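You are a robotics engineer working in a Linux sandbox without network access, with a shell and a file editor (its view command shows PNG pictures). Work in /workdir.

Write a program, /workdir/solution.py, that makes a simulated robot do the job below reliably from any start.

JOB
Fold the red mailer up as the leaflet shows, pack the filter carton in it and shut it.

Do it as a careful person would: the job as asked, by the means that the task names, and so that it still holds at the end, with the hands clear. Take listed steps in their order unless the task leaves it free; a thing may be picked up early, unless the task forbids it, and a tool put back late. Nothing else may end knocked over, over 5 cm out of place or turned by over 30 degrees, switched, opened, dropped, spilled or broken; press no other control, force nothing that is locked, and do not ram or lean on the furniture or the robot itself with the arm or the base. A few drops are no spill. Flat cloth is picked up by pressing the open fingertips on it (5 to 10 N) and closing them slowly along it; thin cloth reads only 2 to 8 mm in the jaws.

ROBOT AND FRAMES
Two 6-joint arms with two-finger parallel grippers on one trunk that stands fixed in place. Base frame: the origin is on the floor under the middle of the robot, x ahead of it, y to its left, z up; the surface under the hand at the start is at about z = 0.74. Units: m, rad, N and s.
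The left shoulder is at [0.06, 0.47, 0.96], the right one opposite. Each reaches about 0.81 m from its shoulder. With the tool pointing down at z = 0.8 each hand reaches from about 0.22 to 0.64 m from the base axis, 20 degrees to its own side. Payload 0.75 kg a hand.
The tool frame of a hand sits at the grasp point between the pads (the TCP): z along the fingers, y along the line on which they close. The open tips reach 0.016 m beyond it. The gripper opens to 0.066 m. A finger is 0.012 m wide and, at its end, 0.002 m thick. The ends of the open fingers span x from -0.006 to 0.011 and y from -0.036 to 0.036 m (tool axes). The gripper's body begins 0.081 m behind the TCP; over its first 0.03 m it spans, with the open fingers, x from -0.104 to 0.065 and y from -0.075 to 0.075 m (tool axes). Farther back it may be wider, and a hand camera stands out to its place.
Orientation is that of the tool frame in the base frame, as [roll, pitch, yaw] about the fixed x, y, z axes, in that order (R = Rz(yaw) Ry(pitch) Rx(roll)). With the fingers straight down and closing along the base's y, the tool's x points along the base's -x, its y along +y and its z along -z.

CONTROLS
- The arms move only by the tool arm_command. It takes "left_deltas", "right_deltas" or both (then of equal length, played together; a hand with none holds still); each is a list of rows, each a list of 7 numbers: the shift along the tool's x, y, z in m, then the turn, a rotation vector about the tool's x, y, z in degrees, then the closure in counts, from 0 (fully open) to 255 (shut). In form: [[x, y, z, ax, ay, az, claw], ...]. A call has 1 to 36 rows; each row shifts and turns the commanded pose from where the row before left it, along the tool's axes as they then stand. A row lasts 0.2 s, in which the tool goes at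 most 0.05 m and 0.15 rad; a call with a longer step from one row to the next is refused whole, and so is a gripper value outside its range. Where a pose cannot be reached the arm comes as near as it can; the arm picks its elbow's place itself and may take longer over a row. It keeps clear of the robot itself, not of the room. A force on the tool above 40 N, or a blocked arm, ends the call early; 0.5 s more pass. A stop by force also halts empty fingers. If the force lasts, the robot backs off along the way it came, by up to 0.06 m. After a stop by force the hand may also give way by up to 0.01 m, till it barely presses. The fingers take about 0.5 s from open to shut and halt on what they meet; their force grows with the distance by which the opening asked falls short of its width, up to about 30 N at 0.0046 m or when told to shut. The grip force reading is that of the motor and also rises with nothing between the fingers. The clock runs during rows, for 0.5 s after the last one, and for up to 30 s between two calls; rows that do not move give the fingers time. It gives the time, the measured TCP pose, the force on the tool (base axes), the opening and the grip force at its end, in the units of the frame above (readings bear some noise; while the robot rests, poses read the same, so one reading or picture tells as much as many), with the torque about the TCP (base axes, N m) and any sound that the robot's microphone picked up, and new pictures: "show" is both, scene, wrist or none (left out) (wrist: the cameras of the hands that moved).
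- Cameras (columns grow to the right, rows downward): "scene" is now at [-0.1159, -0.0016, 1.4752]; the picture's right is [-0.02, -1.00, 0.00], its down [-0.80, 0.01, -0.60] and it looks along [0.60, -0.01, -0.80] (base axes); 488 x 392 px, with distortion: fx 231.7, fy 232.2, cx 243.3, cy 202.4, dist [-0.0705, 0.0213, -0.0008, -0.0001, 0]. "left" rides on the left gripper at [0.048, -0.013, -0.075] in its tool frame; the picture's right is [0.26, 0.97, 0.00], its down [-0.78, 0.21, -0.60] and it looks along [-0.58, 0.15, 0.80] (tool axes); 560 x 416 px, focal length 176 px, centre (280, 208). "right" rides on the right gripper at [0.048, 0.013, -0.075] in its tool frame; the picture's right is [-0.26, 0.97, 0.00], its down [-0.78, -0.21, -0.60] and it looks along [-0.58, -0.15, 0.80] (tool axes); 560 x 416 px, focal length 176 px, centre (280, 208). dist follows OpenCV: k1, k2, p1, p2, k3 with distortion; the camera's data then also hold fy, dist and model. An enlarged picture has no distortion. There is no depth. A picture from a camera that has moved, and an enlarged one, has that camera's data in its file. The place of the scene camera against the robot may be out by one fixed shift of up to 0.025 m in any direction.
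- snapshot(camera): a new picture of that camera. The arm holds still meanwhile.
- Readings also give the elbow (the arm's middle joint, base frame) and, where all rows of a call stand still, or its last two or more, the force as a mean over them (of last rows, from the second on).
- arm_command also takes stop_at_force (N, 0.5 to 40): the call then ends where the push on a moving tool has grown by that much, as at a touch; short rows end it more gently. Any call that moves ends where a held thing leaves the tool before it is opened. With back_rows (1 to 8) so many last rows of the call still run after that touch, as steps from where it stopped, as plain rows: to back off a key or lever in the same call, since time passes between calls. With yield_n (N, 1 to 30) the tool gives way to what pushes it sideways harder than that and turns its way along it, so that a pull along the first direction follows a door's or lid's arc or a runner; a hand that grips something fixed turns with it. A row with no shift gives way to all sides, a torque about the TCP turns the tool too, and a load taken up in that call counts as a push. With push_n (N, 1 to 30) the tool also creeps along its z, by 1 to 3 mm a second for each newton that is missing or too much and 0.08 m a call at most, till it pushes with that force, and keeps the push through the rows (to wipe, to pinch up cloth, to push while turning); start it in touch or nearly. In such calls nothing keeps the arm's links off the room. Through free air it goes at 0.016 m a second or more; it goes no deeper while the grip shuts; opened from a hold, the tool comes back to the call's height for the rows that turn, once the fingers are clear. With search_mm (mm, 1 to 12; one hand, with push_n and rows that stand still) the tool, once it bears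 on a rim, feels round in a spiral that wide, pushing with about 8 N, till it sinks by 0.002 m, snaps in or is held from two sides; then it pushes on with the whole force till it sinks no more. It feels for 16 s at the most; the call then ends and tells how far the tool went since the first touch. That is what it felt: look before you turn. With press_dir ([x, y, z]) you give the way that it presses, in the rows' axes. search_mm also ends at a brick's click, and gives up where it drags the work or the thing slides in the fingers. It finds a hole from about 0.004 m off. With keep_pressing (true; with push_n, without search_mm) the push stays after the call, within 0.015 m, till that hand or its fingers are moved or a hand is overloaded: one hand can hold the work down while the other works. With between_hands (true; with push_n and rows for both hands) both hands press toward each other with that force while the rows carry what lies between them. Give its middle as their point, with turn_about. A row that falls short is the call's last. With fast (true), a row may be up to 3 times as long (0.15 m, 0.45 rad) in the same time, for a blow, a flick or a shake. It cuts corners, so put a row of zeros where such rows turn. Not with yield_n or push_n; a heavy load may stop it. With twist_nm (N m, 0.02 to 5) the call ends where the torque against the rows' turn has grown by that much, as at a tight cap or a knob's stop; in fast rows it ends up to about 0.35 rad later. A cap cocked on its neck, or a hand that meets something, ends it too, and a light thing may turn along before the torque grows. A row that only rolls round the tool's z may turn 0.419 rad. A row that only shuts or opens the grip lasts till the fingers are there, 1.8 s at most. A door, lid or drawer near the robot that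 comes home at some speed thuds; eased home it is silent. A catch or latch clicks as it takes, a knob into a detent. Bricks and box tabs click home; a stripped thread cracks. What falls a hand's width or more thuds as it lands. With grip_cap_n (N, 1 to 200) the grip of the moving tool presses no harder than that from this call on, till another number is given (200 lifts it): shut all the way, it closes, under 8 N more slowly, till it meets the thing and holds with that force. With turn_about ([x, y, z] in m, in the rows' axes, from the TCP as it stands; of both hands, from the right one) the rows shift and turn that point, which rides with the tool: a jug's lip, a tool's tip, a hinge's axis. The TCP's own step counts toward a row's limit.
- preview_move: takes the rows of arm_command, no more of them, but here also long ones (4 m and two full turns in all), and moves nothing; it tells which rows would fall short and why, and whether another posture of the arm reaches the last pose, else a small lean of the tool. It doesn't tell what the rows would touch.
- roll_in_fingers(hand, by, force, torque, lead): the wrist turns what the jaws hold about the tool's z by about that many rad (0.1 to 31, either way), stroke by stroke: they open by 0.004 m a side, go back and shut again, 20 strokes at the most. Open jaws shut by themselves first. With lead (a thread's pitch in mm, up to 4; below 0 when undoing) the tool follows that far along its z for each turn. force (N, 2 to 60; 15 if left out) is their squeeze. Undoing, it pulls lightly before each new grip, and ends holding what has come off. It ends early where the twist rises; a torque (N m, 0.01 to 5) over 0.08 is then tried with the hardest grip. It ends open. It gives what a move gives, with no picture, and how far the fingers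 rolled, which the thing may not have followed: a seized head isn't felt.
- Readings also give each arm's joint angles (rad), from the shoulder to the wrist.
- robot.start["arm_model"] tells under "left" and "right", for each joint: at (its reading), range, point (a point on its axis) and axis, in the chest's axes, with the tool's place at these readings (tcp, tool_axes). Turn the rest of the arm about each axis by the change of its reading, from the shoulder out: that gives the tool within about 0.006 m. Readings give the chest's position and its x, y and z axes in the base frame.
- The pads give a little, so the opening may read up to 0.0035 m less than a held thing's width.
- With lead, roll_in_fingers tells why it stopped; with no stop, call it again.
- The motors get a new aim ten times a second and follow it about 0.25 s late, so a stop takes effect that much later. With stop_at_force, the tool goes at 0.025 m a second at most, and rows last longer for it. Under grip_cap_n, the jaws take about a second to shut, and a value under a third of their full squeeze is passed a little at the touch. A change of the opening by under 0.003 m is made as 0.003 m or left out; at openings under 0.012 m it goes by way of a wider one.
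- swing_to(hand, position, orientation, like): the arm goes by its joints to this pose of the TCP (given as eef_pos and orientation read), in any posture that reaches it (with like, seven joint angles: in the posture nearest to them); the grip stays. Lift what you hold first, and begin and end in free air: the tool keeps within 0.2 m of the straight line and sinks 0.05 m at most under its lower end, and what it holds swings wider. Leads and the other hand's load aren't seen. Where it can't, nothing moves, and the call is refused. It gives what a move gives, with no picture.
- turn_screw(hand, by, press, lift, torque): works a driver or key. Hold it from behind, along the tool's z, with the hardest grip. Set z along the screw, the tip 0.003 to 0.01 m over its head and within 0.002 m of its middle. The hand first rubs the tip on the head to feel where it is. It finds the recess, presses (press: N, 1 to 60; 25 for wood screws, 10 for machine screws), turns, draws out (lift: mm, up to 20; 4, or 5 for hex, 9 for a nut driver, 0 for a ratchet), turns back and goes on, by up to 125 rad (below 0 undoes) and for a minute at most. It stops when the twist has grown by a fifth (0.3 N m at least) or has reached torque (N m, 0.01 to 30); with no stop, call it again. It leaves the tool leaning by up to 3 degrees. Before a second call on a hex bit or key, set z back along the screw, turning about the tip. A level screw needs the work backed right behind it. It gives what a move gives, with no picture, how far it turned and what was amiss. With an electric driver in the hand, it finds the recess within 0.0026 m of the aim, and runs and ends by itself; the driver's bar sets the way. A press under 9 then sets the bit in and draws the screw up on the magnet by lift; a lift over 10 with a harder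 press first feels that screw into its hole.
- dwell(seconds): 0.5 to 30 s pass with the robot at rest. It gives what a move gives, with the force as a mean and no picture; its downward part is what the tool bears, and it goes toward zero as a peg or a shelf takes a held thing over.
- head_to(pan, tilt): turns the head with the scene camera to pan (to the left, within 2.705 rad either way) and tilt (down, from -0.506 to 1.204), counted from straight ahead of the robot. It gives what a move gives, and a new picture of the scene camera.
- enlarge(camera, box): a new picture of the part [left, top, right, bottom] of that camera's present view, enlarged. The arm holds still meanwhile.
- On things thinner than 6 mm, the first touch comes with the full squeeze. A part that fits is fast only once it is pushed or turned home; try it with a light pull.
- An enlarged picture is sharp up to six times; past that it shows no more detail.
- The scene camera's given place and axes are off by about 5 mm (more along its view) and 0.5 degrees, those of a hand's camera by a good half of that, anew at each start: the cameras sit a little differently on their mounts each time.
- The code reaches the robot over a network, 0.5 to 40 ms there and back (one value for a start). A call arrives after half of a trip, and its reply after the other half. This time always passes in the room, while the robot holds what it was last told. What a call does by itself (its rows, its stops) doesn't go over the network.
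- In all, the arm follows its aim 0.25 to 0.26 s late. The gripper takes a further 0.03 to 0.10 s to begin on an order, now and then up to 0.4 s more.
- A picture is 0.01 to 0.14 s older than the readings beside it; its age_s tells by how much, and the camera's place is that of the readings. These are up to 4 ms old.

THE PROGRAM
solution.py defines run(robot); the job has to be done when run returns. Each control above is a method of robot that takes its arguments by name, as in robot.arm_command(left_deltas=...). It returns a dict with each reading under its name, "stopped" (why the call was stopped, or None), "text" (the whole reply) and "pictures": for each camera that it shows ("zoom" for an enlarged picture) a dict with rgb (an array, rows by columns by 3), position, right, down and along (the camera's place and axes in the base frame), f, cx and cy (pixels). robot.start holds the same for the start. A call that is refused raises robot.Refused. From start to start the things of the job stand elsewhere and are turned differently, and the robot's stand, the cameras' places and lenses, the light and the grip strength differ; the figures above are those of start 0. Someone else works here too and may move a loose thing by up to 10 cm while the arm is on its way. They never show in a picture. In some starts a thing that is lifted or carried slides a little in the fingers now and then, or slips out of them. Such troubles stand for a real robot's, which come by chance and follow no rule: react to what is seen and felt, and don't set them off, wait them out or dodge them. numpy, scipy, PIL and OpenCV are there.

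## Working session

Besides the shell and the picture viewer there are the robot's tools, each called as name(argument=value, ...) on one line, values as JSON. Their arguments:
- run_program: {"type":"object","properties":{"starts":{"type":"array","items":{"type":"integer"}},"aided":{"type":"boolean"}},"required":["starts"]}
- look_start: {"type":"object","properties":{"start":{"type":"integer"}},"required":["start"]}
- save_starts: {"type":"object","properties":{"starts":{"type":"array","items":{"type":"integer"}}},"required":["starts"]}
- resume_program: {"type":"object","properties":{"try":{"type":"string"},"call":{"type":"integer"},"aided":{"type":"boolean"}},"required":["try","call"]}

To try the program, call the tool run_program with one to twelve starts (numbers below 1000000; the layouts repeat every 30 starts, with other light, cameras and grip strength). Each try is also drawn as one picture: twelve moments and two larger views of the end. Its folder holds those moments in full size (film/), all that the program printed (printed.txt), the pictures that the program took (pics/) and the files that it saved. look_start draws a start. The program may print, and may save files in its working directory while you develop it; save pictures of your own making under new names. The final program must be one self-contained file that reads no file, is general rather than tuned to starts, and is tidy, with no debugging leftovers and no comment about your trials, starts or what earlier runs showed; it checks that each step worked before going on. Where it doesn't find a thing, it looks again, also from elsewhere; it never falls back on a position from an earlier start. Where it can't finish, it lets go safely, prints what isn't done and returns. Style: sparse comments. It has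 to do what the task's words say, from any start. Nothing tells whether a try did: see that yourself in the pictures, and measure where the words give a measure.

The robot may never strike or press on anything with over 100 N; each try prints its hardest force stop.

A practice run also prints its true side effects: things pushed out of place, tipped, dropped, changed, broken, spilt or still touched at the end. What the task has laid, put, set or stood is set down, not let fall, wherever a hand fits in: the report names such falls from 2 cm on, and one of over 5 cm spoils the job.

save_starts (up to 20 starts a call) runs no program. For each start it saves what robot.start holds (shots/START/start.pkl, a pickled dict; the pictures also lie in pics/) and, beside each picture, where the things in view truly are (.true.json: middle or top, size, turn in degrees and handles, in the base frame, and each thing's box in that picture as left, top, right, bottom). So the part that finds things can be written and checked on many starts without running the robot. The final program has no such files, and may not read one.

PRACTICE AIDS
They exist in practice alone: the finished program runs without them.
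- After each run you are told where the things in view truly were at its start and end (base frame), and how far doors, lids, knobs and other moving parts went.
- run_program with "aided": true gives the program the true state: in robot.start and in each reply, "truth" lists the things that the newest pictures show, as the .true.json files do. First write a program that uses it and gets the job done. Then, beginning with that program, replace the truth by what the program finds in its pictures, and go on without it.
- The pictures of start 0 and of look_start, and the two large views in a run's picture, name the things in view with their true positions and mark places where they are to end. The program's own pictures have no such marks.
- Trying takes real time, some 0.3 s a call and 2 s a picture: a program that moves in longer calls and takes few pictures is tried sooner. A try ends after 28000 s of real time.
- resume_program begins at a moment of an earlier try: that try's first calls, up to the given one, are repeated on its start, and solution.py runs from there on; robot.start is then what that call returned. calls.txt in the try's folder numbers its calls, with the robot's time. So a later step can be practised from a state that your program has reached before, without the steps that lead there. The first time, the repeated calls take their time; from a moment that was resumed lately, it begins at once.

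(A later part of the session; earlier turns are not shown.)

```bash
cd /workdir && cat src/i_lid.py src/j_job.py
```

```text
# ---------------------------------------------------------------- packing and shutting

CARTON_PLACE, LID_PLACE = on_table(525, -275, 90), on_table(399, 13, -90)


class Packer(Folder):
    def take_carton(self, target, depth=13.0):
        """Lifts the carton a little and turns it, clear of the mailer. Returns the hand's pose for the target."""
        arm, options = self.right, []
        measure = self.clearance(arm)
        for half, camera in np.ndindex(2, 2):
            grip = Pose((0, 0, CARTON[2] - depth), leaning(0, 0, 90 + 180 * camera))
            take, put = self.carton @ Pose(R=about(EZ, 180 * half)) @ grip, target @ grip
            q = [arm.joints_for(pose) for pose in (take, put)]
            room = [measure(arm.joints_for(pose.moved(EZ * 30))) / 30 for pose in (take, put) if pose.p[1] < -110]
            score = sum(min(value, 0.4) for value in (*map(arm.margin, q), *room)) - 0.03 * abs(q[0][5] - q[1][5])
            options.append((score, take, put))
        self.note("grips %s" % np.round([100 * o[0] for o in options]))
        _, take, put = max(options, key=lambda option: option[0])
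        self.reach({arm: take}, OPEN, back=45, up=0, watch=self.watch_carton)
        self.move({arm: [Way(take, 0)] * 6}, grip_cap_n=25)
        self.note("took", arm)
        self.carrying = take
        self.check_hold()
        self.move({arm: [Way(take.moved(EZ * 15))]}, 60, free=True)
        turning = vec(np.clip(take.p[0], 380, 440), -265, take.p[2] + 18)
        self.move({arm: [Way(Pose(turning, R)) for R in (take.R, take.toward(put, 0.5).R, put.R)]}, 120, free=True)
        self.check_hold()
        return put

    def check_hold(self):
        if abs(self.right.width - CARTON[0]) > 5:
            raise Stopped("the carton is not between the fingers")

    def put_carton(self, put, gap, lift):
        arm = self.right
        self.check_hold()
        self.move({arm: [Way(put.moved(-put.R[:, 2] * 10))]}, 60, free=True)
        self.move({arm: [Way(put, None, -2 * EZ)]}, 25)
        self.note("down", arm)
        self.carrying = None
        self.move({arm: [Way(put, gap), Way(put), Way(put), Way(put), Way(put.moved(-put.R[:, 2] * lift))]}, 60,
                  grip_cap_n=200)

    def carton_in_the_way(self):
        x, y, _ = self.carton(block(*zip(CARTON * -0.5, CARTON * 0.5))).T
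        return np.any((y > -215) | (np.abs(x - TRAY_PLACE.p[0] + 17) < 60) & (y > -300))

    def set_carton_aside(self):
        if np.linalg.norm(self.body() - CARTON_PLACE.p, axis=1).min() < 75:
            self.bring(self.mailer.moved((TURNING_PLACE - self.mailer(BLANK_MIDDLE)) * (1, 1, 0)), 30)
            self.find_carton()
        put = self.take_carton(CARTON_PLACE)
        self.move({self.right: [Way(put.moved(EZ * 15))]}, 120, free=True)
        self.carton = CARTON_PLACE
        self.put_carton(put, OPEN, 68)

    def pack(self, tilt=14.0):
        """Puts the carton in, leaning the hand away from the upright lid."""
        arm = self.right
        if np.linalg.norm((self.body() - self.carton.p)[:, :2], axis=1).min() < 90:
            self.bring(on_table(390, 80, -90), 20)
            self.find_carton()
            return self.set_carton_aside()
        edge = self.mailer @ Pose((0, -19, CARD), about(EX, tilt))
        put = self.take_carton(edge @ Pose((0, CARTON[0] / 2, 0), about(EZ, 90)))
        # High up, the hand keeps to the front, where it passes the tuck flap.
        over, entering = (put.moved(-put.R[:, 2] * back - self.direction(EY * ahead)) for back, ahead in ((80, 18), (48, 9)))
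        beside = over.moved(self.direction(EX * 165))
        self.move({arm: [Way(Pose((*beside.p[:2], TABLE + 35), put.R)), Way(beside), Way(over)]}, 120, free=True)
        self.note("over", arm)
        self.watch_mailer()
        self.check_hold()
        self.move({arm: [Way(entering)]}, 60, free=True)
        self.note("entering", arm)
        self.put_carton(put, 57, 30)
        self.move({arm: [Way(entering), Way(over), Way(over.moved(self.direction(vec(60, -5, 15))))]}, free=True)

    def nudge_carton(self, side):
        """Pushes the carton off a side wall on which its end has come to rest."""
        arm, R = self.arm_at(side), leaning(0, 46, -70)
        self.grasp_front(-side, 50, 30, 25)
        self.reach({arm: self.at((135, 5, 74), R, side)}, 0)
        self.move({arm: [Way(self.at(point, R, side)) for point in ((95, 5, 68), (64, 5, 62))]}, 30)
        self.note("nudged", arm)
        self.leave(arm)
        self.release(self.arm_at(-side))

    def hold_carton(self, side):
        """The hand of one side presses the carton, and so the mailer, down."""
        pose = self.at((10, -3, CARD + CARTON[2]), leaning(-85, 28, -90), side)
        self.press({self.arm_at(side): pose}, 0, 12, back=60, up=10)

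    def fold_tuck(self, peak, side=1):
        """Takes the tuck flap by its side and rolls it over toward the front."""
        arm = self.arm_at(side)
        grip = mirrored(Pose((54, 204.3 + 22, 0), axes(vec(-cos(15), -sin(15), 0), -EZ)), side)

        def way(angle, gap=0):
            return Way(self.mailer @ placed({**self.angles, "tuck": angle})["tuck"] @ grip, gap)

        start = self.angles["tuck"]
        self.reach({arm: way(start).pose}, 40, back=50, up=0)
        self.move({arm: [way(start)] * 5}, grip_cap_n=200)
        self.note("tuck held", arm)
        for angles in np.array_split(np.linspace(start, peak, 12), 3):
            self.move({arm: [way(angle) for angle in angles]}, 90)
            self.note("tuck", arm)
        self.move({arm: [way(angle) for angle in np.linspace(peak, peak - 52, 5)]}, 90)
        self.note("tuck back", arm)
        self.release(arm, 30, 50)
        self.angles["tuck"] = 56.0

    def fold_wing(self, side, peak, radius=33.0, height=108.0):
        """Sweeps a wing of the upright lid in."""
        arm = self.arm_at(side)

        def arc(angle):
            lid = np.interp(angle, (0, 30, 70, 140), (0, 10, 5, -8))
            hinge = vec(77, HALF_Y + 1 - (height - WALL) * sin(lid), height)
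            azimuth = np.interp(angle, (0, 140), (10, -22))
            R = leaning(azimuth, np.interp(angle, (0, 140), (55, 58)), azimuth - 90)
            along, normal = vec(cos(angle), -sin(angle), 0), vec(sin(angle), cos(angle), 0)
            tip = hinge + along * radius + normal * (CARD / 2 + 5 * abs(R[:, 0] @ normal) + 2 * abs(R[:, 1] @ normal))
            return Way(self.at(tip, R, side), 0, self.direction(-0.04 * sprung(max(angle, 0)) * normal, side))

        self.reach({arm: arc(-25).pose}, 0, back=40, up=0)
        self.set_crease(arm, arc, -10, peak)
        self.angles["wing", side] = 88.0
        self.leave(arm, back=50, up=0)

    def leave_carton(self, side):
        arm = self.arm_at(side)
        here = self.planned(arm)
        self.move({arm: [Way(here.moved(self.direction(vec(*shift), side)))
                         for shift in ((0, 0, 0), (0, -3, 6), (3, -32, 55), (40, -50, 80))]}, free=True)

    def backstop(self):
        """A pose at which the left hand keeps the mailer from sliding away under the lid."""
        poses = [self.at((-10, 57, 36), leaning(azimuth, 54, 245)) for azimuth in (153, 158, 163, 168)]
        return max(poses, key=lambda pose: min(self.left.margin(self.left.joints_for(pose)), 0.1))

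    def on_lid(self, lid, tuck, ahead, aside, gap, force, off=0.0):
        """One fingertip on the tuck flap and the other on the lid, or without a tuck angle only the latter."""
        across = vec(0, cos(ahead), sin(ahead))
        frames = placed({**self.angles, "lid": lid, "tuck": tuck or 0})
        if tuck:
            middle = frames["tuck"]((0, 204.3 + 32.5, -CARD / 2)) + across * gap / 2
        else:
            middle = frames["lid"]((0, 204.3 - 31, -CARD / 2)) - across * gap / 2
        middle += vec(0, -sin(ahead), cos(ahead)) * (off + 5 * sin(aside))
        return Way(self.at(middle, about(EX, ahead) @ leaning(0, aside, 180)), gap, -force * EZ)

    def follow_lid(self, *stages, squeeze=0.0):
        for stage in stages:
            way = self.on_lid(*stage)
            self.move({self.right: [way._replace(push=way.push + self.direction(squeeze * EY))]}, 40)
            self.note("lid %s" % (stage,), self.right)

    def lead_tuck_in(self):
        """Clamps the corner of lid and tuck flap between the fingertips and lowers the flap behind the front wall."""
        arm, stop, tuck = self.right, self.backstop(), self.angles["tuck"]
        self.reach({self.left: stop.moved(-stop.R[:, 2] * 50)}, 0, back=0, up=20)
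        self.reach({arm: self.on_lid(0, tuck, 0, 31, 44, 0, 10).pose}, 44, back=20, up=0)
        self.follow_lid((2, tuck + 6, 0, 27, 44, 1), (8, 80, 0, 22, 44, 3), (16, 100, 0, 18, 44, 4),
                        (16, 100, 0, 18, 32, 4), (24, 112, 0, 15, 32, 4), (35, 116, 5, 12, 32, 4))
        self.move({self.left: [Way(stop)]}, 60, free=True)
        self.note("stop", self.left)
        entry = ((50, 116, 18, 8, 32, 3), (62, 116, 28, 5, 32, 3), (71, 114, 34, 5, 32, 3))
        for squeeze in (1.0, 2.5, 4.0):
            self.move({self.left: [Way(stop, None, self.direction(-squeeze * EY))]}, 40)
            self.follow_lid(*entry, squeeze=squeeze)
            self.note("stop", self.left)
            if arm.pose.p[2] < self.planned(arm).p[2] + 8:
                self.follow_lid((72, None, 15, 5, 38, 3), (74, None, 5, 5, 60, 3))
                return self.leave(self.left, back=60, up=10)
            self.follow_lid(*entry[1::-1])
        raise Stopped("the tuck flap stands on the front wall")

    def shut_lid(self):
        if self.angles["lid"] < 25:
            self.lead_tuck_in()
        elif self.angles["lid"] > 72:
            self.reach({self.right: self.on_lid(self.angles["lid"], None, 0, 5, 60, 0, 8).pose}, 60)
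        else:
            raise Failure("the lid has sprung open again")
        self.follow_lid((82, None, 2, 5, 60, 3), (92, None, 0, 5, 60, 5))
        self.take(self.robot.dwell(seconds=15))
        self.note("dwelt", self.right)
        self.follow_lid((92, None, 0, 5, 60, 0), (90, None, 0, 5, 60, 0, 25))
        self.angles.update(lid=91.0, tuck=88.0)
        self.leave(self.right)


# ---------------------------------------------------------------- the job

class Job(Packer):
    def achieve(self, what, done, action, place=None, creases=(), within=12.0, tries=4):
        """Repeats an action till the pictures show that it has worked."""
        for _ in range(tries):
            if done():
                return
            before = dict(self.angles)
            try:
                if place:
                    self.bring(place, within)
                self.note("== " + what)
                action()
            except Stopped as stop:
                self.note("stopped: %s" % stop)
                print(f"Broke off trying {what}: {stop}")
                self.back_off()
                within = max(within / 2, 8)
            self.park(*self.arms)
            self.look(creases, before)
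        if not done():
            raise Failure(f"the robot did not manage {what}")

    def folded(self, crease, angle):
        return lambda: self.angles[crease] > angle

    def clear_the_way(self):
        def done():
            self.find_carton()
            return not self.carton_in_the_way()

        self.achieve("to set the carton aside", done, self.set_carton_aside, tries=6)

    def raise_front(self):
        def action():
            if self.angles["front"] > 7:
                self.fold_front(140)
            else:
                self.pry(self.right, (-45, -HALF_Y), -90, WALL, 19)
                self.angles["front"] = 13.0

        self.achieve("to fold the front wall up", self.folded("front", 74), action, FRONT_PLACE, ["front"], tries=8)

    def raise_back(self):
        def lift_tuck():
            self.pry(self.left, (-20, 204.3), 90, 46.5, 18)
            self.angles["tuck"] = 15.0

        self.achieve("to get under the lid", self.folded("tuck", 7), lift_tuck, FRONT_PLACE, ["tuck"], tries=6)
        self.achieve("to lift the lid", self.folded("back", 24), self.lift_lid, BACK_PLACE, ["back", "lid"], within=8)
        self.achieve("to fold the back wall up", self.folded("back", 70), lambda: self.fold_back(147),
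                     BACK_PLACE, ["back", "lid"], within=9)

    def fold_ears(self):
        for side in (1, -1):
            def open_ends():
                return [end for end in (-1, 1) if self.angles[ear(side, end)] < 68]

            def action():
                self.hold_floor(-side)
                for end in open_ends():
                    self.fold_ear(side, end, 142)
                self.leave(self.arm_at(-side), back=80, up=10)

            self.achieve("to fold the ears in", lambda: not open_ends(), action, TRAY_PLACE,
                         ["back", "front", ear(side, -1), ear(side, 1)])

    def square_walls(self):
        def leaning_ends():
            return [end for end, wall in ((1, "back"), (-1, "front")) if self.angles[wall] < 80]

        def action():
            self.hold_floor(1)
            for end in leaning_ends():
                self.straighten(-1, end)
            self.leave(self.right, back=80, up=10)

        self.achieve("to set the walls upright", lambda: not leaning_ends(), action, TRAY_PLACE, ["back", "front"])

    def roll_sides(self):
        for side in (-1, 1):
            self.achieve("to lock the side walls", self.folded(("outer", side), 84), lambda: self.roll_side(side),
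                         TRAY_PLACE, [("outer", side)])

    def pack_carton(self):
        def done():
            inside, caught = self.carton_at_mailer()
            return inside and not caught

        def action():
            inside, caught = self.carton_at_mailer()
            if caught:
                self.nudge_carton(caught[0])
            elif not inside:
                self.find_carton()
                self.pack()

        self.achieve("to pack the carton", done, action, TRAY_PLACE, ["lid", "tuck"], within=14, tries=6)

    def fold_flaps(self):
        for side in (1, -1):
            def action():
                self.hold_carton(-side)
                if self.angles["tuck"] < 40:
                    self.fold_tuck(112, side)
                if self.angles["wing", side] < 76:
                    self.fold_wing(side, 142)
                self.leave_carton(-side)

            self.achieve("to fold the lid's flaps in", lambda: self.angles["tuck"] > 40 and self.angles["wing", side] > 76,
                         action, LID_PLACE, ["lid", "tuck", ("wing", side)], within=18)

    def close(self):
        self.achieve("to shut the lid", self.folded("lid", 87), self.shut_lid, LID_PLACE, ["lid"], within=22, tries=3)

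    def stages(self):
        return [("find the mailer", self.get_bearings), ("make room", self.clear_the_way),
                ("fold the front wall up", self.raise_front), ("fold the back wall up", self.raise_back),
                ("fold the ears in", self.fold_ears), ("set the walls upright", self.square_walls),
                ("lock the side walls", self.roll_sides), ("pack the carton", self.pack_carton),
                ("fold the lid's flaps in", self.fold_flaps), ("shut the lid", self.close)]


def run(robot):
    job = Job(robot)
    stages = job.stages()
    try:
        while stages:
            stages[0][1]()
            stages.pop(0)
        print("The mailer is folded, packed and shut.")
    except Exception as trouble:
        print(f"Gave up: {trouble}. Not done: {', '.join(name for name, _ in stages)}.")
        job.back_off()
```

```bash
cd /workdir && cat src/c_model.py src/e_bench.py
```

```text
# ---------------------------------------------------------------- the mailer

CARD = 2.7  # thickness
HALF_X, HALF_Y, WALL = 88.4, 51.5, 53.0
CARTON = vec(50, 100, 28)

# A panel as it lies in the flat blank: the point and the axis of its crease, and its corners.
# cuts lists the sides, by their first corner, that are the blank's outline, slits those cut within it.
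Panel = namedtuple("Panel", "parent pivot axis corners cuts slits", defaults=((),))


def symmetric(half):
    return half + [(-x, y) for x, y in reversed(half)]


def blank():
    panels = {
        "floor": Panel(None, None, None, symmetric([(88.4, -51.5), (88.4, 51.5)]), ()),
        "front": Panel("floor", (0, -51.5), -EX, symmetric([(8, -96), (11, -104.5), (85.6, -104.5), (85.6, -51.5)]),
                       (1, 5), (0, 6, 7)),
        "back": Panel("floor", (0, 51.5), EX, symmetric([(85.6, 51.5), (85.6, 104.6)]), ()),
        "lid": Panel("back", (0, 104.6), EX, symmetric([(77.7, 104.6), (77.7, 204.3)]), ()),
        "tuck": Panel("lid", (0, 204.3), EX,
                      symmetric([(72.4, 204.3), (72.4, 227.3), (71, 236.3), (66.5, 244), (59, 249.4), (50, 250.8)]),
                      tuple(range(11))),
    }
    ear = [(85, 54.7), (128.8, 54.8), (132.4, 58.4), (132.4, 86.7), (107.4, 101), (85, 102.3)]
    wing = [(77, 107.3), (88.2, 110.1), (99.7, 117.9), (110.8, 131.7), (120.9, 148.6), (120.9, 182), (77, 197.6)]
    for s in (-1, 1):
        sided = {
            "front ear": ("front", 85, [(x, -y) for x, y in ear], (1, 2, 3, 4), (0,)),
            "back ear": ("back", 85, ear, (1, 2, 3, 4), (0,)),
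            "outer": ("floor", 88.4, [(88.4, -52.7), (141.4, -52.7), (141.4, 52.7), (88.4, 52.7)], (), (0, 2)),
            "top": (("outer", s), 141.4, [(141.4, -48.7), (148.2, -48.4), (148.2, 48.4), (141.4, 48.7)], (0, 2)),
            "inner": (("top", s), 148.2,
                      [(148.2, -48.4), (199.3, -45.7), (199.3, -12), (199.3, 12), (199.3, 45.7), (148.2, 48.4)],
                      (0, 1, 3, 4)),
            "wing": ("lid", 77, wing, tuple(range(6))),
        }
        for name, (parent, x, corners, *sides) in sided.items():
            panels[name, s] = Panel(parent, (s * x, 0), -s * EY, [(s * a, b) for a, b in corners], *sides)
    return panels


PANELS = blank()
CREASES = [name for name in PANELS if name != "floor"]


def placed(angles):
    """Where each panel's flat coordinates lie in the mailer's frame, z = 0 in the middle of the card."""
    frames = {}
    for name, panel in PANELS.items():
        if panel.parent is None:
            frames[name] = Pose((0, 0, CARD / 2))
        else:
            R, pivot = turn(panel.axis * np.radians(angles.get(name, 0.0))), vec(*panel.pivot, 0)
            frames[name] = frames[panel.parent] @ Pose(pivot - R @ pivot, R)
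    return frames


def rim(name, sides, spacing=3.0):
    """Points along sides of a panel, each with a point further along and one further out."""
    corners = np.c_[PANELS[name].corners, np.zeros(len(PANELS[name].corners))]
    out = []
    for i in sides:
        a, b = corners[i], corners[(i + 1) % len(corners)]
        along = unit(b - a)
        outward = np.cross(along, EZ)
        outward *= np.sign(outward @ ((a + b) / 2 - corners.mean(0)))
        count = max(1, int(np.linalg.norm(b - a) / spacing))
        for part in (np.arange(count) + 0.5) / count:
            p = a + part * (b - a)
            out.append([p, p + along, p + outward])
    return np.array(out).reshape(-1, 3, 3)


def face(name, spacing):
    """Points all over a panel."""
    corners = np.float32(PANELS[name].corners)
    grid = block(*zip(corners.min(0), corners.max(0)), (0, 0), step=spacing)
    inside = [cv2.pointPolygonTest(corners, (x, y), True) > -0.1 for x, y, _ in grid]
    return np.concatenate([np.unique(grid[inside], axis=0), np.c_[corners, np.zeros(len(corners))]])


def facets(corners, thickness, cuts=()):
    """The faces of a slab, as corners and outward normal, and whether each is a cut edge."""
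    flat, lift = np.c_[corners, np.zeros(len(corners))], EZ * thickness / 2
    out = [(flat + lift, EZ, False), (flat - lift, -EZ, False)]
    for i, (a, b) in enumerate(zip(flat, np.roll(flat, -1, 0))):
        normal = unit(np.cross(b - a, EZ))
        normal *= np.sign(normal @ (a - flat.mean(0)))
        out.append((np.array([a + lift, b + lift, b - lift, a - lift]), normal, i in cuts))
    return out


FACES = {name: face(name, 6.0) for name in PANELS}
FACETS = {name: facets(panel.corners, CARD, panel.cuts + panel.slits) for name, panel in PANELS.items()}
RIMS = {name: np.concatenate([rim(name, range(len(panel.corners))) + EZ * z for z in (-CARD / 2, CARD / 2)])
        for name, panel in PANELS.items()}
FLAT_RIM = np.concatenate([rim(name, panel.cuts) for name, panel in PANELS.items()]) + EZ * CARD


def surface(pose, angles):
    """Points all over the mailer."""
    return np.concatenate([(pose @ frame)(FACES[name]) for name, frame in placed(angles).items()])


def finger_rim():
    """The outlines of the open fingers' ends as a hand's camera sees them, in the tool's frame."""
    out = []
    for s in (-1, 1):
        for a, b, outward in (((-1.3, 33, 16), (8.4, 33, 16), EZ), ((-1.3, 33, 16), (-8, 34.7, -4), -EX),
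                              ((8.4, 35.3, 16), (12.6, 43.5, -4), EX + s * EY)):
            a, b = vec(*a) * (1, s, 1), vec(*b) * (1, s, 1)
            out += [[p, p + unit(b - a), p + outward] for p in np.linspace(a, b, 12)[2:-2]]
    return np.array(out)


# ---------------------------------------------------------------- finding things

BENCH_MIDDLE = vec(420, -60, TABLE)
OVER_WALL = block((80, 80), (-35, 40), (60, 68), step=2)[None]


class Bench(Rig):
    """The robot with what it knows of its own errors and of the things in front of it."""

    def __init__(self, robot):
        super().__init__(robot)
        self.scene = self.eye = self.mailer = self.carton = None
        self.angles = dict.fromkeys(CREASES, 0.0)
        self.loose = list(CREASES)  # the creases that nothing holds yet
        self.untouched = False

    def body(self):
        return surface(self.mailer, self.angles)

    def clearance(self, arm):
        """A function that tells how far the arm at some joints is from the mailer, the other arm and the bench."""
        other = self.other(arm)
        things = [*other.hull(other.goal, other.gap)] + ([self.body()] if self.mailer else [])
        tree = cKDTree(np.concatenate(things))

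        def measure(q):
            points = np.concatenate(arm.hull(q, arm.gap))
            beside = (points[:, 0] < 235) | (np.abs(points[:, 1]) > 200)
            height = points[:, 2] - TABLE
            return min(tree.query(points, distance_upper_bound=40)[0].min(), (height - 35 * beside).min(),
                       np.maximum(605 + 0.2 * height - points[:, 0], height - 260).min(), 1000 * arm.margin(q) - 30)

        return measure

    def travel(self, arm, goal, **options):
        """Takes an arm to the given joints, lifting it and turning it aside as far as that is needed."""
        measure = self.clearance(arm)
        enough = min(25.0, measure(arm.goal), measure(goal)) - 3
        best = (-np.inf, None)
        for aside, lift in sorted(np.ndindex(5, 4), key=sum):
            detour = 0.14 * vec(-aside, -lift, 0, 0, 0, 0)
            route = [arm.goal + detour, goal + detour, goal] if detour.any() else [goal]
            best = max(best, (min(map(measure, between([arm.goal, *route], 0.06))), route), key=lambda b: b[0])
            if best[0] >= enough:
                break
        return self.swing(arm, best[1], **options)

    def park(self, *arms, gap=None):
        for arm in arms:
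            rest = arm.joints_for(Pose((300, -arm.sign * 300, TABLE + 200), DOWN))
            arm.gap = arm.gap if gap is None else gap
            if np.abs(rest - arm.goal).max() > 0.01:
                self.travel(arm, rest)

    def zoom(self, centre, radius):
        """An enlarged picture of the scene camera round a point."""
        local = (self.eye or self.scene.told).inv()(centre)
        u, v = self.scene.pixels(local)
        rows, columns = self.scene.red.shape
        half = np.clip(self.scene.f * radius / local[2], rows / 12, rows / 2) * vec(columns / rows, 1)
        middle = np.clip((u, v), half, vec(columns, rows) - half)
        box = [int(round(e)) for e in (*(middle - half), *(middle + half))]
        return View(self.robot.enlarge(camera="scene", box=box)["pictures"]["zoom"], self.eye)

    def find_blank(self):
        """Finds the flat blank and sets the scene camera right by it."""
        for pan, tilt in ((0.0, 0.98), (0.3, 0.9), (-0.3, 0.9)):
            self.scene = View(self.take(self.robot.head_to(pan=pan, tilt=tilt))["pictures"]["scene"])
            self.eye = None
            middle = vec(400, 0, TABLE)
            score, pose = search_mailer(self.zoom(middle, 380), {}, middle, np.arange(-180, 180, 4), 280)
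            if score < 0.6:
                continue
            view = self.zoom(pose((0, 50, 0)), 220)
            pose, _ = blank_from_camera(view, pose, (16, 12, 8, 6))
            eye, fit = camera_from_blank(view, pose, np.r_[[25] * 3, np.radians([1.5] * 3)], (10, 8, 5, 3, 3, 3))
            if fit.hits.mean() > 0.55:
                self.eye, self.mailer = eye, pose
                return
        raise Failure("the flat mailer was not found")

    def blank_has_moved(self):
        view = self.zoom(self.mailer((0, 50, 0)), 220)
        pose, fit = blank_from_camera(view, self.mailer, (5, 3, 3))
        return fit.hits.mean() < 0.4 or np.abs(pose(FLAT_RIM[:, 0]) - self.mailer(FLAT_RIM[:, 0])).max() > 1.0

    def calibrate(self, arm):
        """Looks at the blank from several postures to learn where the fingertips truly are."""
        target = self.mailer((0, 30, 0))
        home = np.degrees(np.arctan2(*(arm.shoulder - target)[1::-1]))
        shots = []
        for side, lean, distance, roll in ((0, 20, 150, 1.6), (45, 35, 130, 1.0), (55, 15, 110, 0.3),
                                           (10, 5, 120, -0.6), (-10, 30, 140, -1.5), (-55, 20, 110, -0.9),
                                           (-50, 40, 150, 0.0), (-20, 45, 160, 0.9), (0, 25, 100, 0.1)):
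            for ease in (0, 8, 16):
                heading = home - arm.sign * side
                back = vec(sin(lean + ease) * cos(heading), sin(lean + ease) * sin(heading), cos(lean + ease))
                q = arm.joints_for(Pose(target + distance * back, axes(-back, EY)))
                q[5] = roll
                if arm.margin(q) > 0.12:
                    reply = self.travel(arm, q, show="wrist")
                    view = View(reply["pictures"][arm.name])
                    mount = arm.tcp.inv() @ view.told
                    shots.append((arm.q, view))
                    break
        self.park(arm)
        return fit_arm(arm, shots, self.mailer, mount) and fit_fingers(arm, [view for _, view in shots], mount)

    def get_bearings(self):
        self.park(*self.arms, gap=OPEN)
        self.find_blank()
        self.note_found()
        for arm in self.arms:
            for _ in range(3):
                good = self.calibrate(arm)
                self.note_calibration(arm, good)
                if self.blank_has_moved():
                    self.look()
                elif good:
                    break
            else:
                raise Failure(f"the {arm.name} hand could not be measured against the mailer")

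    def views(self, centre, radius):
        """Pictures of a place: from the head, then a wider one with the arms aside, then from each hand."""
        yield self.zoom(centre, radius)
        self.park(*self.arms)
        yield self.zoom(centre, radius + 130)
        for arm in self.arms:
            back = unit(unit((arm.shoulder - centre) * (1, 1, 0)) + 1.2 * EZ)
            q = arm.joints_for(Pose(centre + 260 * back, axes(-back, EY)))
            if arm.lens and arm.margin(q) > 0.1:
                picture = self.travel(arm, q, show="wrist")["pictures"][arm.name]
                view = View(picture, arm.flange(arm.q) @ arm.lens)
                self.park(arm)
                yield view

    def framing(self, points):
        """The middle and the radius of a picture that shows all of the points."""
        local = self.eye.inv()(points)
        low, high = local.min(0), local.max(0)
        return self.eye((low + high) / 2), max((high - low)[:2] / (2.4, 2)) + 35

    def locate(self, view, angles):
        """The mailer with these creases, where it should be or wherever it fits better."""
        _, pose = search_mailer(view, angles, self.mailer.p, self.mailer.yaw + np.arange(-50, 51, 5), 130)
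        _, pose = search_mailer(view, angles, pose.p, pose.yaw + np.arange(-4, 5, 2), 30)
        return best_of(fit_mailer(view, guess, angles, (), (8, 5, 3)) for guess in (self.mailer, pose))

    def study(self, view, guesses, creases):
        sight = best_of(self.locate(view, angles) for angles in guesses)
        sight = fit_mailer(view, sight.pose, sight.angles, self.loose, (5, 3, 2))
        for crease in creases:
            sight = scan_crease(view, sight, crease, self.loose)
        self.note_sight(sight)
        return sight

    def look(self, creases=(), before=None):
        """Finds where the mailer is now, and how far the given creases are folded."""
        guesses = [self.angles] + ([before] if before else [])
        for view in self.views(*self.framing(self.body())):
            sight = self.study(view, guesses, creases)
            points = surface(sight.pose, sight.angles)
            if not view.covers(points):
                sight = self.study(self.zoom(*self.framing(points)), guesses, creases)
            if sight.hits > 0.72:
                self.mailer, self.angles, self.untouched = sight.pose, sight.angles, True
                return
            guesses, creases = [*guesses, sight.angles], [*creases, *(c for c in self.loose if c not in creases)]
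        raise Failure("the mailer was lost from sight")

    def watch_mailer(self):
        """A last look before the hands touch the mailer."""
        view = self.zoom(*self.framing(self.body()))
        sight = self.locate(view, self.angles)
        shift = np.linalg.norm((sight.pose @ self.mailer.inv())(self.body()) - self.body(), axis=1).max()
        if shift > 5 and sight.hits > 0.6 and sight.score > agreement(view, self.mailer, self.angles) + 50:
            self.mailer = sight.pose
            raise Stopped("the mailer was moved")

    def find_carton(self):
        """Finds the carton on the bench."""
        centre, reach = (self.carton.p, 130) if self.carton else (BENCH_MIDDLE - 150 * EY, 220)
        for view in self.views(centre, reach + 40):
            score, pose = search_carton(view, centre, reach)
            if score > 1.3:
                close = self.zoom(pose.p, 125)
                score, pose = search_carton(close, pose.p, 15)
                pose, hits = fit_carton(close, pose)
                self.note_carton(pose, score, hits)
                if score > 1.4 and hits > 0.25:
                    self.carton = pose
                    return
            centre, reach = BENCH_MIDDLE, 330
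        raise Failure("the carton was not found")

    def watch_carton(self):
        """A last look before the fingers go down beside the carton."""
        pose, hits = fit_carton(self.zoom(self.carton.p, 125), self.carton)
        self.note_carton(pose, 0, hits)
        if hits < 0.25 or np.linalg.norm(pose.p - self.carton.p) > 6:
            raise Stopped("the carton was moved")

    def carton_at_mailer(self):
        """Whether the carton is in the mailer, and the sides on whose walls it has caught."""
        view = self.zoom(self.mailer((0, 20, 30)), 150)
        score, pose = search_carton(view, self.mailer.p, 60, TABLE + CARD)
        inside = self.mailer.inv() @ pose
        caught = [side for side in (-1, 1) if view.white(view.colours(self.mailer(OVER_WALL * (side, 1, 1)))).mean() > 0.1]
        self.note("carton in the box %.2f %s %.0f %s" % (score, inside.p, inside.yaw, caught))
        return score > 1.4 and np.all(np.abs(inside.p[:2]) < (50, 32)) and abs(cos(inside.yaw)) < 0.55, caught
```

```bash
cd /workdir && cat src/d_vision.py; cat dev/devlib.py; cat dev/x1.py; cat x.sh; cat dev/lg.sh
```

```text
# ---------------------------------------------------------------- pictures

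class View:
    """A picture without distortion, and the camera that took it."""

    def __init__(self, picture, pose=None):
        self.rgb = cv2.GaussianBlur(picture["rgb"].astype(np.float32), (0, 0), 0.7)
        self.red = self.rgb[..., 0] - 1.25 * self.rgb[..., 1]
        self.f, self.centre = picture["f"], vec(picture["cx"], picture["cy"]) - 0.5
        R = Rotation.from_matrix(np.column_stack([picture[k] for k in ("right", "down", "along")])).as_matrix()
        self.told = Pose(1000 * vec(*picture["position"]), R)
        self.pose = pose or self.told

    def pixels(self, local):
        return self.centre + self.f * local[..., :2] / np.maximum(local[..., 2:], 1.0)

    def project(self, points):
        return self.pixels(self.pose.inv()(points))

    def covers(self, points):
        uv = self.project(points)
        return np.all((uv > 0) & (uv < self.red.shape[::-1]))

    @staticmethod
    def sample(image, uv):
        return ndimage.map_coordinates(image, [uv[..., 1], uv[..., 0]], order=1, cval=np.nan)

    def colours(self, points):
        uv = self.project(points).astype(np.float32)
        return cv2.remap(self.rgb, uv[..., 0], uv[..., 1], cv2.INTER_LINEAR)

    def from_above(self, xs, ys, z):
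        return self.colours(np.stack([*np.meshgrid(xs, ys), np.full((len(ys), len(xs)), z)], -1))

    def steps(self, image, uv, normals, reach):
        """How much an image falls at each half pixel along the normals, and how bright it is to either side."""
        line = uv[:, None] + np.arange(-reach - 3, reach + 3.1, 0.5)[:, None] * normals[:, None]
        values, light = self.sample(image, line), np.nan_to_num(self.sample(self.rgb[..., 0], line))
        return np.nan_to_num(values[:, 5:-7] - values[:, 7:-5]), light[:, :-12], light[:, 12:]

    @cached_property
    def evidence(self):
        """From 1 for red card to -1 for anything else that is bright; 0 where the black robot is in the way."""
        r, g = self.rgb[..., 0], self.rgb[..., 1]
        red = (r > 1.75 * g) & (r > 20)
        if not red.any():
            return np.zeros(red.shape, np.float32)
        hue = g / np.maximum(r, 1)
        return np.clip((1.55 - hue / np.median(hue[red])) / 0.3, -1, 1) * (red | (r > 0.55 * np.median(r[red])))

    @cached_property
    def bench(self):
        """The colour of the wood."""
        wood = self.rgb[(self.rgb[..., 0] < 1.6 * self.rgb[..., 1]) & (self.rgb[..., 2] < 0.85 * self.rgb[..., 1])]
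        return np.median(wood[wood[:, 0] > 0.6 * np.percentile(wood[:, 0], 90)], axis=0) if len(wood) else np.ones(3)

    def white(self, rgb):
        r, g, b = np.moveaxis(rgb / self.bench, -1, 0)
        return (b > 1.2 * r) & (g > 0.5)

    def carton_edges(self, uv, normals, reach):
        r, g, b = (self.rgb / self.bench).transpose(2, 0, 1)
        return self.steps(80 * np.maximum(b - r, 1.5 * (r - g)), uv, normals, reach)[0]

    def card_edges(self, uv, normals, reach):
        fall, inside, outside = self.steps(self.red, uv, normals, reach)
        return fall * (outside > 0.7 * inside)  # a black finger in front of the card makes no edge

    def fold_edges(self, uv, normals, reach):
        return self.steps(self.red, uv, normals, reach)[0]

    def finger_edges(self, uv, normals, reach):
        return self.steps(-self.rgb[..., 0], uv, normals, reach)[0]


def outward_normals(uv):
    along = uv[:, 1] - uv[:, 0]
    normals = np.c_[along[:, 1], -along[:, 0]]
    normals /= np.maximum(np.linalg.norm(normals, axis=1, keepdims=True), 1e-9)
    return normals * np.where(((uv[:, 2] - uv[:, 0]) * normals).sum(1) < 0, -1, 1)[:, None]


def strongest(profiles, reach):
    """The offset in pixels and the height of each profile's peak."""
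    i, k = np.arange(len(profiles)), np.clip(profiles.argmax(1), 1, profiles.shape[1] - 2)
    a, b, c = profiles[i, k - 1], profiles[i, k], profiles[i, k + 1]
    return 0.5 * (k + np.clip(0.5 * (a - c) / np.minimum(a - 2 * b + c, -1e-6), -1, 1)) - reach, b


Fit = namedtuple("Fit", "x hits information")


def fit_edges(view, edges, model, spread, reaches, start=None):
    """Finds the x for which model(x), rim points in the camera's frame, lies on the picture's edges."""
    spread = np.asarray(spread, float)
    x = np.zeros(len(spread)) if start is None else np.array(start, float)
    for reach in reaches:
        local = model(x)
        uv = view.pixels(local)
        normals = outward_normals(uv)
        offset, height = strongest(edges(uv[:, 0], normals, reach), reach)
        seen = (height > max(4.0, 0.25 * np.percentile(height, 90))) & (local[:, 0, 2] > 20)
        J = np.stack([((view.pixels(model(x + d)[:, 0]) - uv[:, 0]) * normals).sum(1) / d.sum()
                      for d in np.diag(spread * 1e-3)], 1)
        step, scale = np.zeros(len(x)), max(reach / 6, 0.5)
        for _ in range(8):
            weight = seen / (1 + ((offset - J @ step) / scale) ** 2) / scale**2
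            information = J.T @ (J * weight[:, None])
            step = np.linalg.solve(information + np.diag(spread**-2), J.T @ (weight * offset) - x / spread**2)
        x = x + step
    return Fit(x, seen & (np.abs(offset - J @ step) < 1.0), information)


def wood_or_red(rgb):
    """1 for red card, -1 for the bench and other bright things, 0 for what is dark or unseen."""
    r, g = rgb[..., 0], rgb[..., 1]
    red = (r > 1.75 * g) & (r > 30)
    bright = ~red & (r > 0.7 * np.median(r[red])) if red.any() else ~red
    return red.astype(np.float32) - bright


def shadow(angles, pose, eye, origin, cell, size):
    """The mailer's outline as it is seen from the eye against the bench."""
    mask = np.zeros((size, size), np.uint8)
    for name, frame in placed(angles).items():
        corners = (pose @ frame)(np.c_[PANELS[name].corners, np.zeros(len(PANELS[name].corners))])
        flat = eye + (corners - eye) * ((TABLE - eye[2]) / (corners[:, 2:] - eye[2]))
        cv2.fillPoly(mask, [np.round(((flat[:, :2] - origin) / cell + size // 2) * 8).astype(np.int32)], 1, shift=3)
    return mask


def search_mailer(view, angles, around, yaws, reach):
    """The pose on the bench at which the mailer's outline covers the red best, and how well."""
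    cell, size = 3.0, 201
    half = size // 2 + int(reach / cell)
    ticks = np.arange(-half, half + 1) * cell
    ground = wood_or_red(view.from_above(around[0] + ticks, around[1] + ticks, TABLE))
    best = (-np.inf, None)
    for yaw in yaws:
        mask = shadow(angles, on_table(*around[:2], yaw), view.pose.p, around[:2], cell, size)
        border = cv2.dilate(mask, np.ones((9, 9), np.uint8)) - mask
        scores = cv2.matchTemplate(ground, mask.astype(np.float32) - border, cv2.TM_CCORR)
        _, score, _, at = cv2.minMaxLoc(scores)
        shift = (vec(*at) - int(reach / cell)) * cell
        best = max(best, (score / mask.sum(), on_table(*(around[:2] + shift), yaw)), key=lambda b: b[0])
    return best


def camera_from_blank(view, mailer, spread, reaches):
    """The camera's pose from the outline of the flat blank."""
    local = (view.pose.inv() @ mailer)(FLAT_RIM)
    fit = fit_edges(view, view.card_edges, lambda x: small_pose(x).inv()(local), spread, reaches)
    return view.pose @ small_pose(fit.x), fit


def blank_from_camera(view, mailer, reaches):
    def model(x):
        return (view.pose.inv() @ mailer @ Pose((x[0], x[1], 0), about(EZ, x[2])))(FLAT_RIM)

    fit = fit_edges(view, view.card_edges, model, (20, 20, 10), reaches)
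    return mailer @ Pose((*fit.x[:2], 0), about(EZ, fit.x[2])), fit


def fit_arm(arm, shots, mailer, mount):
    """Fits the arm's stand, its joint offsets and its camera's mount to pictures of the flat blank."""
    spread = np.r_[[15] * 3, np.radians([0.7] * 3), np.radians([1, 1, 1, 3, 3, 3]), [5] * 3, np.radians([1] * 3)]
    floor = np.diag(np.r_[[0.3] * 3, np.radians([0.06] * 3)] ** 2)

    def adopt(x):
        arm.stand = Pose(mailer.p) @ small_pose(x[:6]) @ Pose(-mailer.p)
        arm.offsets, arm.lens = x[6:12], mount @ small_pose(x[12:])

    def misses(x):
        adopt(x)
        return np.concatenate([w @ ((arm.flange(q) @ arm.lens).inv() @ seen).twist() for q, seen, w in found]
                              + [x / spread])

    x, found = np.zeros(18), []
    wide, narrow = (30, 30, 20, 20, 12, 8, 5, 3, 3), (12, 8, 5, 3, 3)
    for reaches in (wide, wide, narrow):
        adopt(x)
        found = []
        for q, view in shots:
            view.pose = arm.flange(q) @ arm.lens
            seen, fit = camera_from_blank(view, mailer, np.r_[[15] * 3, np.radians([5] * 3)], reaches)
            if fit.hits.sum() > 100:
                cover = 4 * np.linalg.inv(fit.information + 1e-6 * np.eye(6)) + floor
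                found.append((q, seen, np.linalg.cholesky(np.linalg.inv(cover)).T))
        if len(found) < 3:
            return False
        x = least_squares(misses, x, x_scale=spread, loss="soft_l1", max_nfev=25).x
    left_over = np.linalg.norm(misses(x)[:-18].reshape(-1, 6), axis=1)
    arm.quality = np.round(left_over, 1)
    return np.sum(left_over < 7) >= 6


def fit_fingers(arm, views, mount):
    """Finds the fingertips against the hand's camera."""
    view = views[0]
    view.rgb = np.median([v.rgb for v in views], axis=0)
    local, points = mount.inv(), finger_rim()
    fit = fit_edges(view, view.finger_edges, lambda x: local(points + x), [4] * 3, (12, 12, 8, 5, 3, 3))
    arm.hand = arm.lens @ local @ Pose(fit.x) @ TIP
    return fit.hits.mean() > 0.7


def render(view, pose, angles):
    """Where a camera would see the mailer's red faces, and the mailer's inverse depth, at twice the picture's size."""
    red, near = np.zeros((2, *(2 * n for n in view.red.shape)), np.float32)
    for name, frame in placed(angles).items():
        local = view.pose.inv() @ pose @ frame
        for corners, normal, cut in FACETS[name]:
            corners, normal = local(corners), local.R @ normal
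            uv = 2 * view.pixels(corners) + 0.5
            low, high = (np.clip(e, 0, red.shape[::-1]).astype(int) for e in (uv.min(0), uv.max(0) + 2))
            if normal @ corners[0] > -1 or np.any(high <= low):
                continue
            mask = cv2.fillPoly(np.zeros((high - low)[::-1], np.uint8), [np.int32((uv - low) * 16)], 1, shift=4)
            x, y = ((np.arange(low[k], high[k]) / 2 - 0.25 - view.centre[k]) / view.f for k in (0, 1))
            depth = (normal[0] * x + normal[1] * y[:, None] + normal[2]) / (normal @ corners[0])
            depth = np.minimum(depth, 1 / corners[:, 2].min())
            window = np.s_[low[1]:high[1], low[0]:high[0]]
            front = (mask > 0) & (depth > near[window])
            near[window][front], red[window][front] = depth[front], not cut
    return red, near


def visible_rims(view, pose, angles):
    """For each panel, the rim points at which the camera sees the red end, turned away from the red."""
    red, near = render(view, pose, angles)
    found = {}
    for name, frame in placed(angles).items():
        local, points = view.pose.inv() @ pose @ frame, RIMS[name].copy()
        across = np.cross(points[:, 1] - points[:, 0], points[:, 0] - local.inv().p)
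        across /= np.linalg.norm(across, axis=1, keepdims=True)
        points[:, 2] = points[:, 0] + across
        seen = local(points)
        uv = view.pixels(seen)
        line = uv[:, None, 0] + vec(-2.5, -1.2, 0, 1.2, 2.5)[:, None] * outward_normals(uv)[:, None]
        colour = view.sample(red, 2 * line + 0.5)
        step = colour[:, 1] - colour[:, 3]
        points[step < 0, 2] -= 2 * across[step < 0]
        in_front = view.sample(near, 2 * line[:, 2] + 0.5) < 1 / (seen[:, 0, 2] - 4)
        broad = np.where(step > 0, colour[:, 0], colour[:, 4]) > 0.8
        in_sight = np.abs(view.sample(view.evidence, line[:, ::4])).sum(1) > 0
        found[name] = points[in_front & broad & in_sight & (np.abs(step) > 0.8)]
    return found, red


def agreement(view, pose, angles):
    """How well the mailer's faces and edges explain the picture."""
    rims, red = visible_rims(view, pose, angles)
    uv = view.project(np.concatenate([(pose @ frame)(rims[name]) for name, frame in placed(angles).items()]))
    heights = view.fold_edges(uv[:, 0], outward_normals(uv), 1).max(1, initial=0)
    edges = np.minimum(8 * heights / max(view.red[::4, ::4].max(), 1), 1) - 0.5
    return edges.sum() + 0.15 * (cv2.resize(red, None, fx=0.5, fy=0.5) * view.evidence).sum()


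Sight = namedtuple("Sight", "score pose angles hits")


def best_of(sights):
    return max(sights, key=lambda sight: sight.score)


def fit_mailer(view, pose, angles, loose, reaches):
    """Fits the mailer's pose to a picture, and by a few degrees its loose creases."""
    def state(x):
        bent = {name: angles[name] + by for name, by in zip(loose, x[3:])}
        return pose @ Pose((x[0], x[1], 0), about(EZ, x[2])), {**angles, **bent}

    def model(x):
        there, bent = state(x)
        local = view.pose.inv() @ there
        return np.concatenate([(local @ frame)(rims[name]) for name, frame in placed(bent).items()])

    x = np.zeros(3 + len(loose))
    for reach in reaches:
        rims, _ = visible_rims(view, *state(x))
        if sum(map(len, rims.values())) < 30:
            return Sight(-np.inf, pose, angles, 0.0)
        x, hits, _ = fit_edges(view, view.fold_edges, model, [10, 10, 5] + [1.5] * len(loose), (reach,), x)
    return Sight(agreement(view, *state(x)), *state(x), hits.mean())


def scan_crease(view, sight, crease, loose):
    """Tries a crease at all of its angles."""
    options = [{**sight.angles, crease: angle} for angle in np.arange(-6, 125, 3.0)]
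    scores = np.array([agreement(view, sight.pose, angles) for angles in options])
    peaks = [k for k in np.argsort(-scores) if scores[k] == scores[max(k - 2, 0):k + 3].max()]
    return best_of([sight] + [fit_mailer(view, sight.pose, options[k], loose, (4, 3, 2)) for k in peaks[:3]])


def search_carton(view, around, reach, bottom=TABLE):
    """The pose at which the white carton with its red band fits best, and how well."""
    cell, half = 2.5, 38
    ticks = np.arange(-half - int(reach / cell), half + int(reach / cell) + 1) * cell
    rgb = view.from_above(around[0] + ticks, around[1] + ticks, bottom + CARTON[2])
    red = rgb[..., 0] > 1.6 * rgb[..., 1]
    lit = red | (rgb[..., 1] > 0.5 * view.bench[1])
    white, red = (np.float32(lit * (2.0 * it - 1)) for it in (view.white(rgb), red))
    cells = np.stack(np.meshgrid(*[np.arange(-half, half + 1) * cell] * 2), -1)
    foot = (view.pose.p - around)[:2] * CARTON[2] / (view.pose.p[2] - bottom)
    out_of_reach = around[0] + ticks[half:-half] > 625
    best = (-np.inf, None)
    for yaw in np.arange(0, 360, 6):
        layers = np.array([(cells - foot * part) @ about(EZ, yaw)[:2, :2] for part in np.linspace(0, 1, 6)])
        beyond = (np.abs(layers) - CARTON[:2] / 2).max(-1)
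        band, outside = (beyond[0] < 0) & (layers[0, ..., 1] > CARTON[1] / 2 - 17), beyond.min(0)
        body, band, ring = (np.float32(m / m.sum()) for m in ((outside < 0) & ~band, band, (outside > 0) & (outside < 10)))
        scores = cv2.matchTemplate(white, body - ring, cv2.TM_CCORR) + cv2.matchTemplate(red, band / 3, cv2.TM_CCORR)
        _, score, _, at = cv2.minMaxLoc(scores - 2 * out_of_reach)
        pose = Pose((*(around[:2] + ticks[half:][list(at)]), bottom), about(EZ, yaw))
        best = max(best, (score, pose), key=lambda found: found[0])
    return best


def fit_carton(view, pose):
    """Fits the carton's outline to a picture. Returns its pose and the share of the outline that was seen."""
    corners = block(*zip(CARTON * (-0.5, -0.5, 0), CARTON * (0.5, 0.5, 1)), step=200)
    ring = corners[cv2.convexHull(np.float32(view.project(pose(corners))), returnPoints=False)[:, 0]]
    points = np.array([[p, p + unit(b - a), 2 * p - corners.mean(0)] for a, b in zip(ring, np.roll(ring, 1, 0))
                       for p in np.linspace(a, b, int(np.linalg.norm(b - a) / 3))[1:-1]])

    def moved(x):
        return pose @ Pose((x[0], x[1], 0), about(EZ, x[2]))

    fits = [fit_edges(view, view.carton_edges, lambda x: (view.pose.inv() @ moved(x))(points), (4, 4, 4), (8, 5, 3, 3),
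                      (0, 0, yaw)) for yaw in (0, -3, 3)]
    fit = max(fits, key=lambda fit: fit.hits.sum())
    return moved(fit.x), fit.hits.mean()


# ---- dev only
import pickle, base64, zlib, time, traceback
np.set_printoptions(precision=1, suppress=True, linewidth=200)
_LOG = open('log.txt', 'w')
def log(*a): print(*a, file=_LOG, flush=True)
class Spy:
    def __init__(s, robot, n=0):
        s.robot, s.start, s.n, s.Refused, s.truth, s.hist = robot, robot.start, n, robot.Refused, {}, []
        s.fresh = set(); s.note(robot.start)
    def note(s, r):
        if 'truth' in r:
            s.fresh = {t['name'] for t in r['truth']}
            for t in r['truth']:
                o = s.truth.get(t['name'])
                if o and t['name'] in ('red mailer', 'filter carton') and np.linalg.norm(np.subtract(o['centre'], t['centre'])) > 0.012:
                    log('   JUMP', s.n, t['name'], o['centre'], o['yaw'], '->', t['centre'], t['yaw'], t['tilt'], 'hands', [r.get(k + '_eef_pos') for k in ('left', 'right')])
            s.truth.update({t['name']: t for t in r['truth']})
    def __getattr__(s, name):
        def call(**kw):
            r = getattr(s.robot, name)(**kw); s.n += 1; s.note(r)
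            for k in r:
                if not k.startswith(('left_', 'right_', 'left joints', 'right joints', 'taken', 'chest', 'head', 'time_s', 'text', 'pictures', 'truth', 'stopped')) and 'times' not in k and 'stops' not in k: log('   KEY', s.n, k, str(r[k])[:200])
            if r.get('stopped'): log('   STOPPED', s.n, r['stopped'][:62], *(np.array(r.get(k + '_eef_pos')) * 1000 for k in ('left', 'right')))
            return r
        return call
def true_name(k):
    if isinstance(k, str): return 'red mailer ' + {'front': 'front wall', 'back': 'back wall', 'lid': 'lid', 'tuck': 'tuck flap'}[k]
    return 'red mailer ' + ('left ' if k[1] < 0 else 'right ') + {'outer': 'outer wall', 'top': 'wall top', 'inner': 'inner wall', 'wing': 'lid wing'}.get(k[0], k[0])
def short(k): return k if isinstance(k, str) else ('L' if k[1] < 0 else 'R') + k[0].replace('front ', 'f').replace('back ', 'b')
def true_angles(b):
    return {k: b.robot.truth[true_name(k)]['now'] for k in PANELS if k != 'floor' and true_name(k) in b.robot.truth}
def true_pose(b):
    m = b.robot.truth['red mailer']; return on_table(1000 * m['centre'][0], 1000 * m['centre'][1], m['yaw'])
def tr(b, tag=''):
    m = b.robot.truth.get('red mailer')
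    if m: log(f'[{b.robot.n}] {tag} | box', np.array(m['centre']) * 1000, m['yaw'], m['tilt'], '' if 'red mailer' in b.robot.fresh else '(old)',
        ' '.join(f"{short(k)}={v:.0f}{'' if true_name(k) in b.robot.fresh else '?'}" for k, v in true_angles(b).items() if abs(v) > 1))
def where(b, arm, tag=''):
    g = arm.flange(arm.goal) @ arm.hand; B = b.mailer.inv()
    log(f'[{b.robot.n}] {tag} {arm.name} at', B(arm.pose.p), 'err', B.R @ (arm.pose.p - g.p), 'F', b.reply[arm.name + '_force'], 'w %.1f' % arm.width)
def checkpoint(b, name, quiet=False):
    r, rep = b.robot, b.reply; b.robot = None; b.reply = {k: v for k, v in rep.items() if k not in ('pictures', 'truth')}
    b.scene.__dict__.pop('evidence', None); keep = {k: getattr(b.scene, k) for k in ('rgb', 'red')}; b.scene.rgb = None; b.scene.red = np.zeros(keep['red'].shape, bool)
    def plain(o):
        if isinstance(o, Arm): return ('@armref', o.name)
        if isinstance(o, Pose): return ('@pose', o.p, o.R)
        if isinstance(o, View): return ('@view', plain(o.__dict__))
        if isinstance(o, dict): return {k: plain(v) for k, v in o.items()}
        if isinstance(o, (list, tuple)) and type(o) in (list, tuple): return type(o)(plain(v) for v in o)
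        return o
    st = (plain(b.__dict__), {a.name: plain(a.__dict__) for a in b.arms}, r.n, r.truth)
    open(f'ck_{name}.pkl', 'wb').write(zlib.compress(pickle.dumps(st)))
    b.robot, b.reply = r, rep; b.scene.__dict__.update(keep); quiet or log(f'== checkpoint {name} at call {r.n}, t={rep.get("time_s")}')
def restore(cls, robot):
    d, arms, n, truth = pickle.loads(zlib.decompress(base64.b64decode(STATE)))
    spy = Spy(robot, n); spy.truth = {**truth, **spy.truth}
    b = cls.__new__(cls); A = {k: Arm.__new__(Arm) for k in arms}
    def live(o):
        if isinstance(o, tuple) and o and isinstance(o[0], str) and o[0][:1] == '@':
            if o[0] == '@armref': return A[o[1]]
            if o[0] == '@pose': return Pose(o[1], o[2])
            v = View.__new__(View); v.__dict__.update(live(o[1])); return v
        if isinstance(o, dict): return {k: live(v) for k, v in o.items()}
        if type(o) in (list, tuple): return type(o)(live(v) for v in o)
        return o
    for k in arms: A[k].__dict__.update(live(arms[k]))
    b.__dict__.update(dict(loose=list(CREASES), untouched=False, carton=None)); b.__dict__.update(live(d)); b.robot = spy
    b.angles = {**dict.fromkeys(CREASES, 0.0), **b.angles}
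    return b
def run(robot):
    t0 = time.time(); cls = globals().get('Job', Packer)
    b = restore(cls, robot) if STATE else cls(Spy(robot))
    try: experiment(b)
    except Exception: log(traceback.format_exc()[-1200:]); print('EXC')
    log('done: calls', b.robot.n, 'real %.0f' % (time.time() - t0))
def experiment(b):
    stages(b, 0, 9)
#!/bin/bash
# x.sh dev/xN.py [ck]
cd /workdir; cat dev/xlib.py $1 > /tmp/x.py; python3 build.py /tmp/x.py $2
#!/bin/bash
# lg.sh RUN START from-pattern [n lines]
awk -v p="$3" '$0 ~ p {f=1} f' /workdir/runs/$1_start$2/log.txt | grep -v "stops so far\|left the tool" | head -n ${4:-30} | cut -c1-${5:-230}
```

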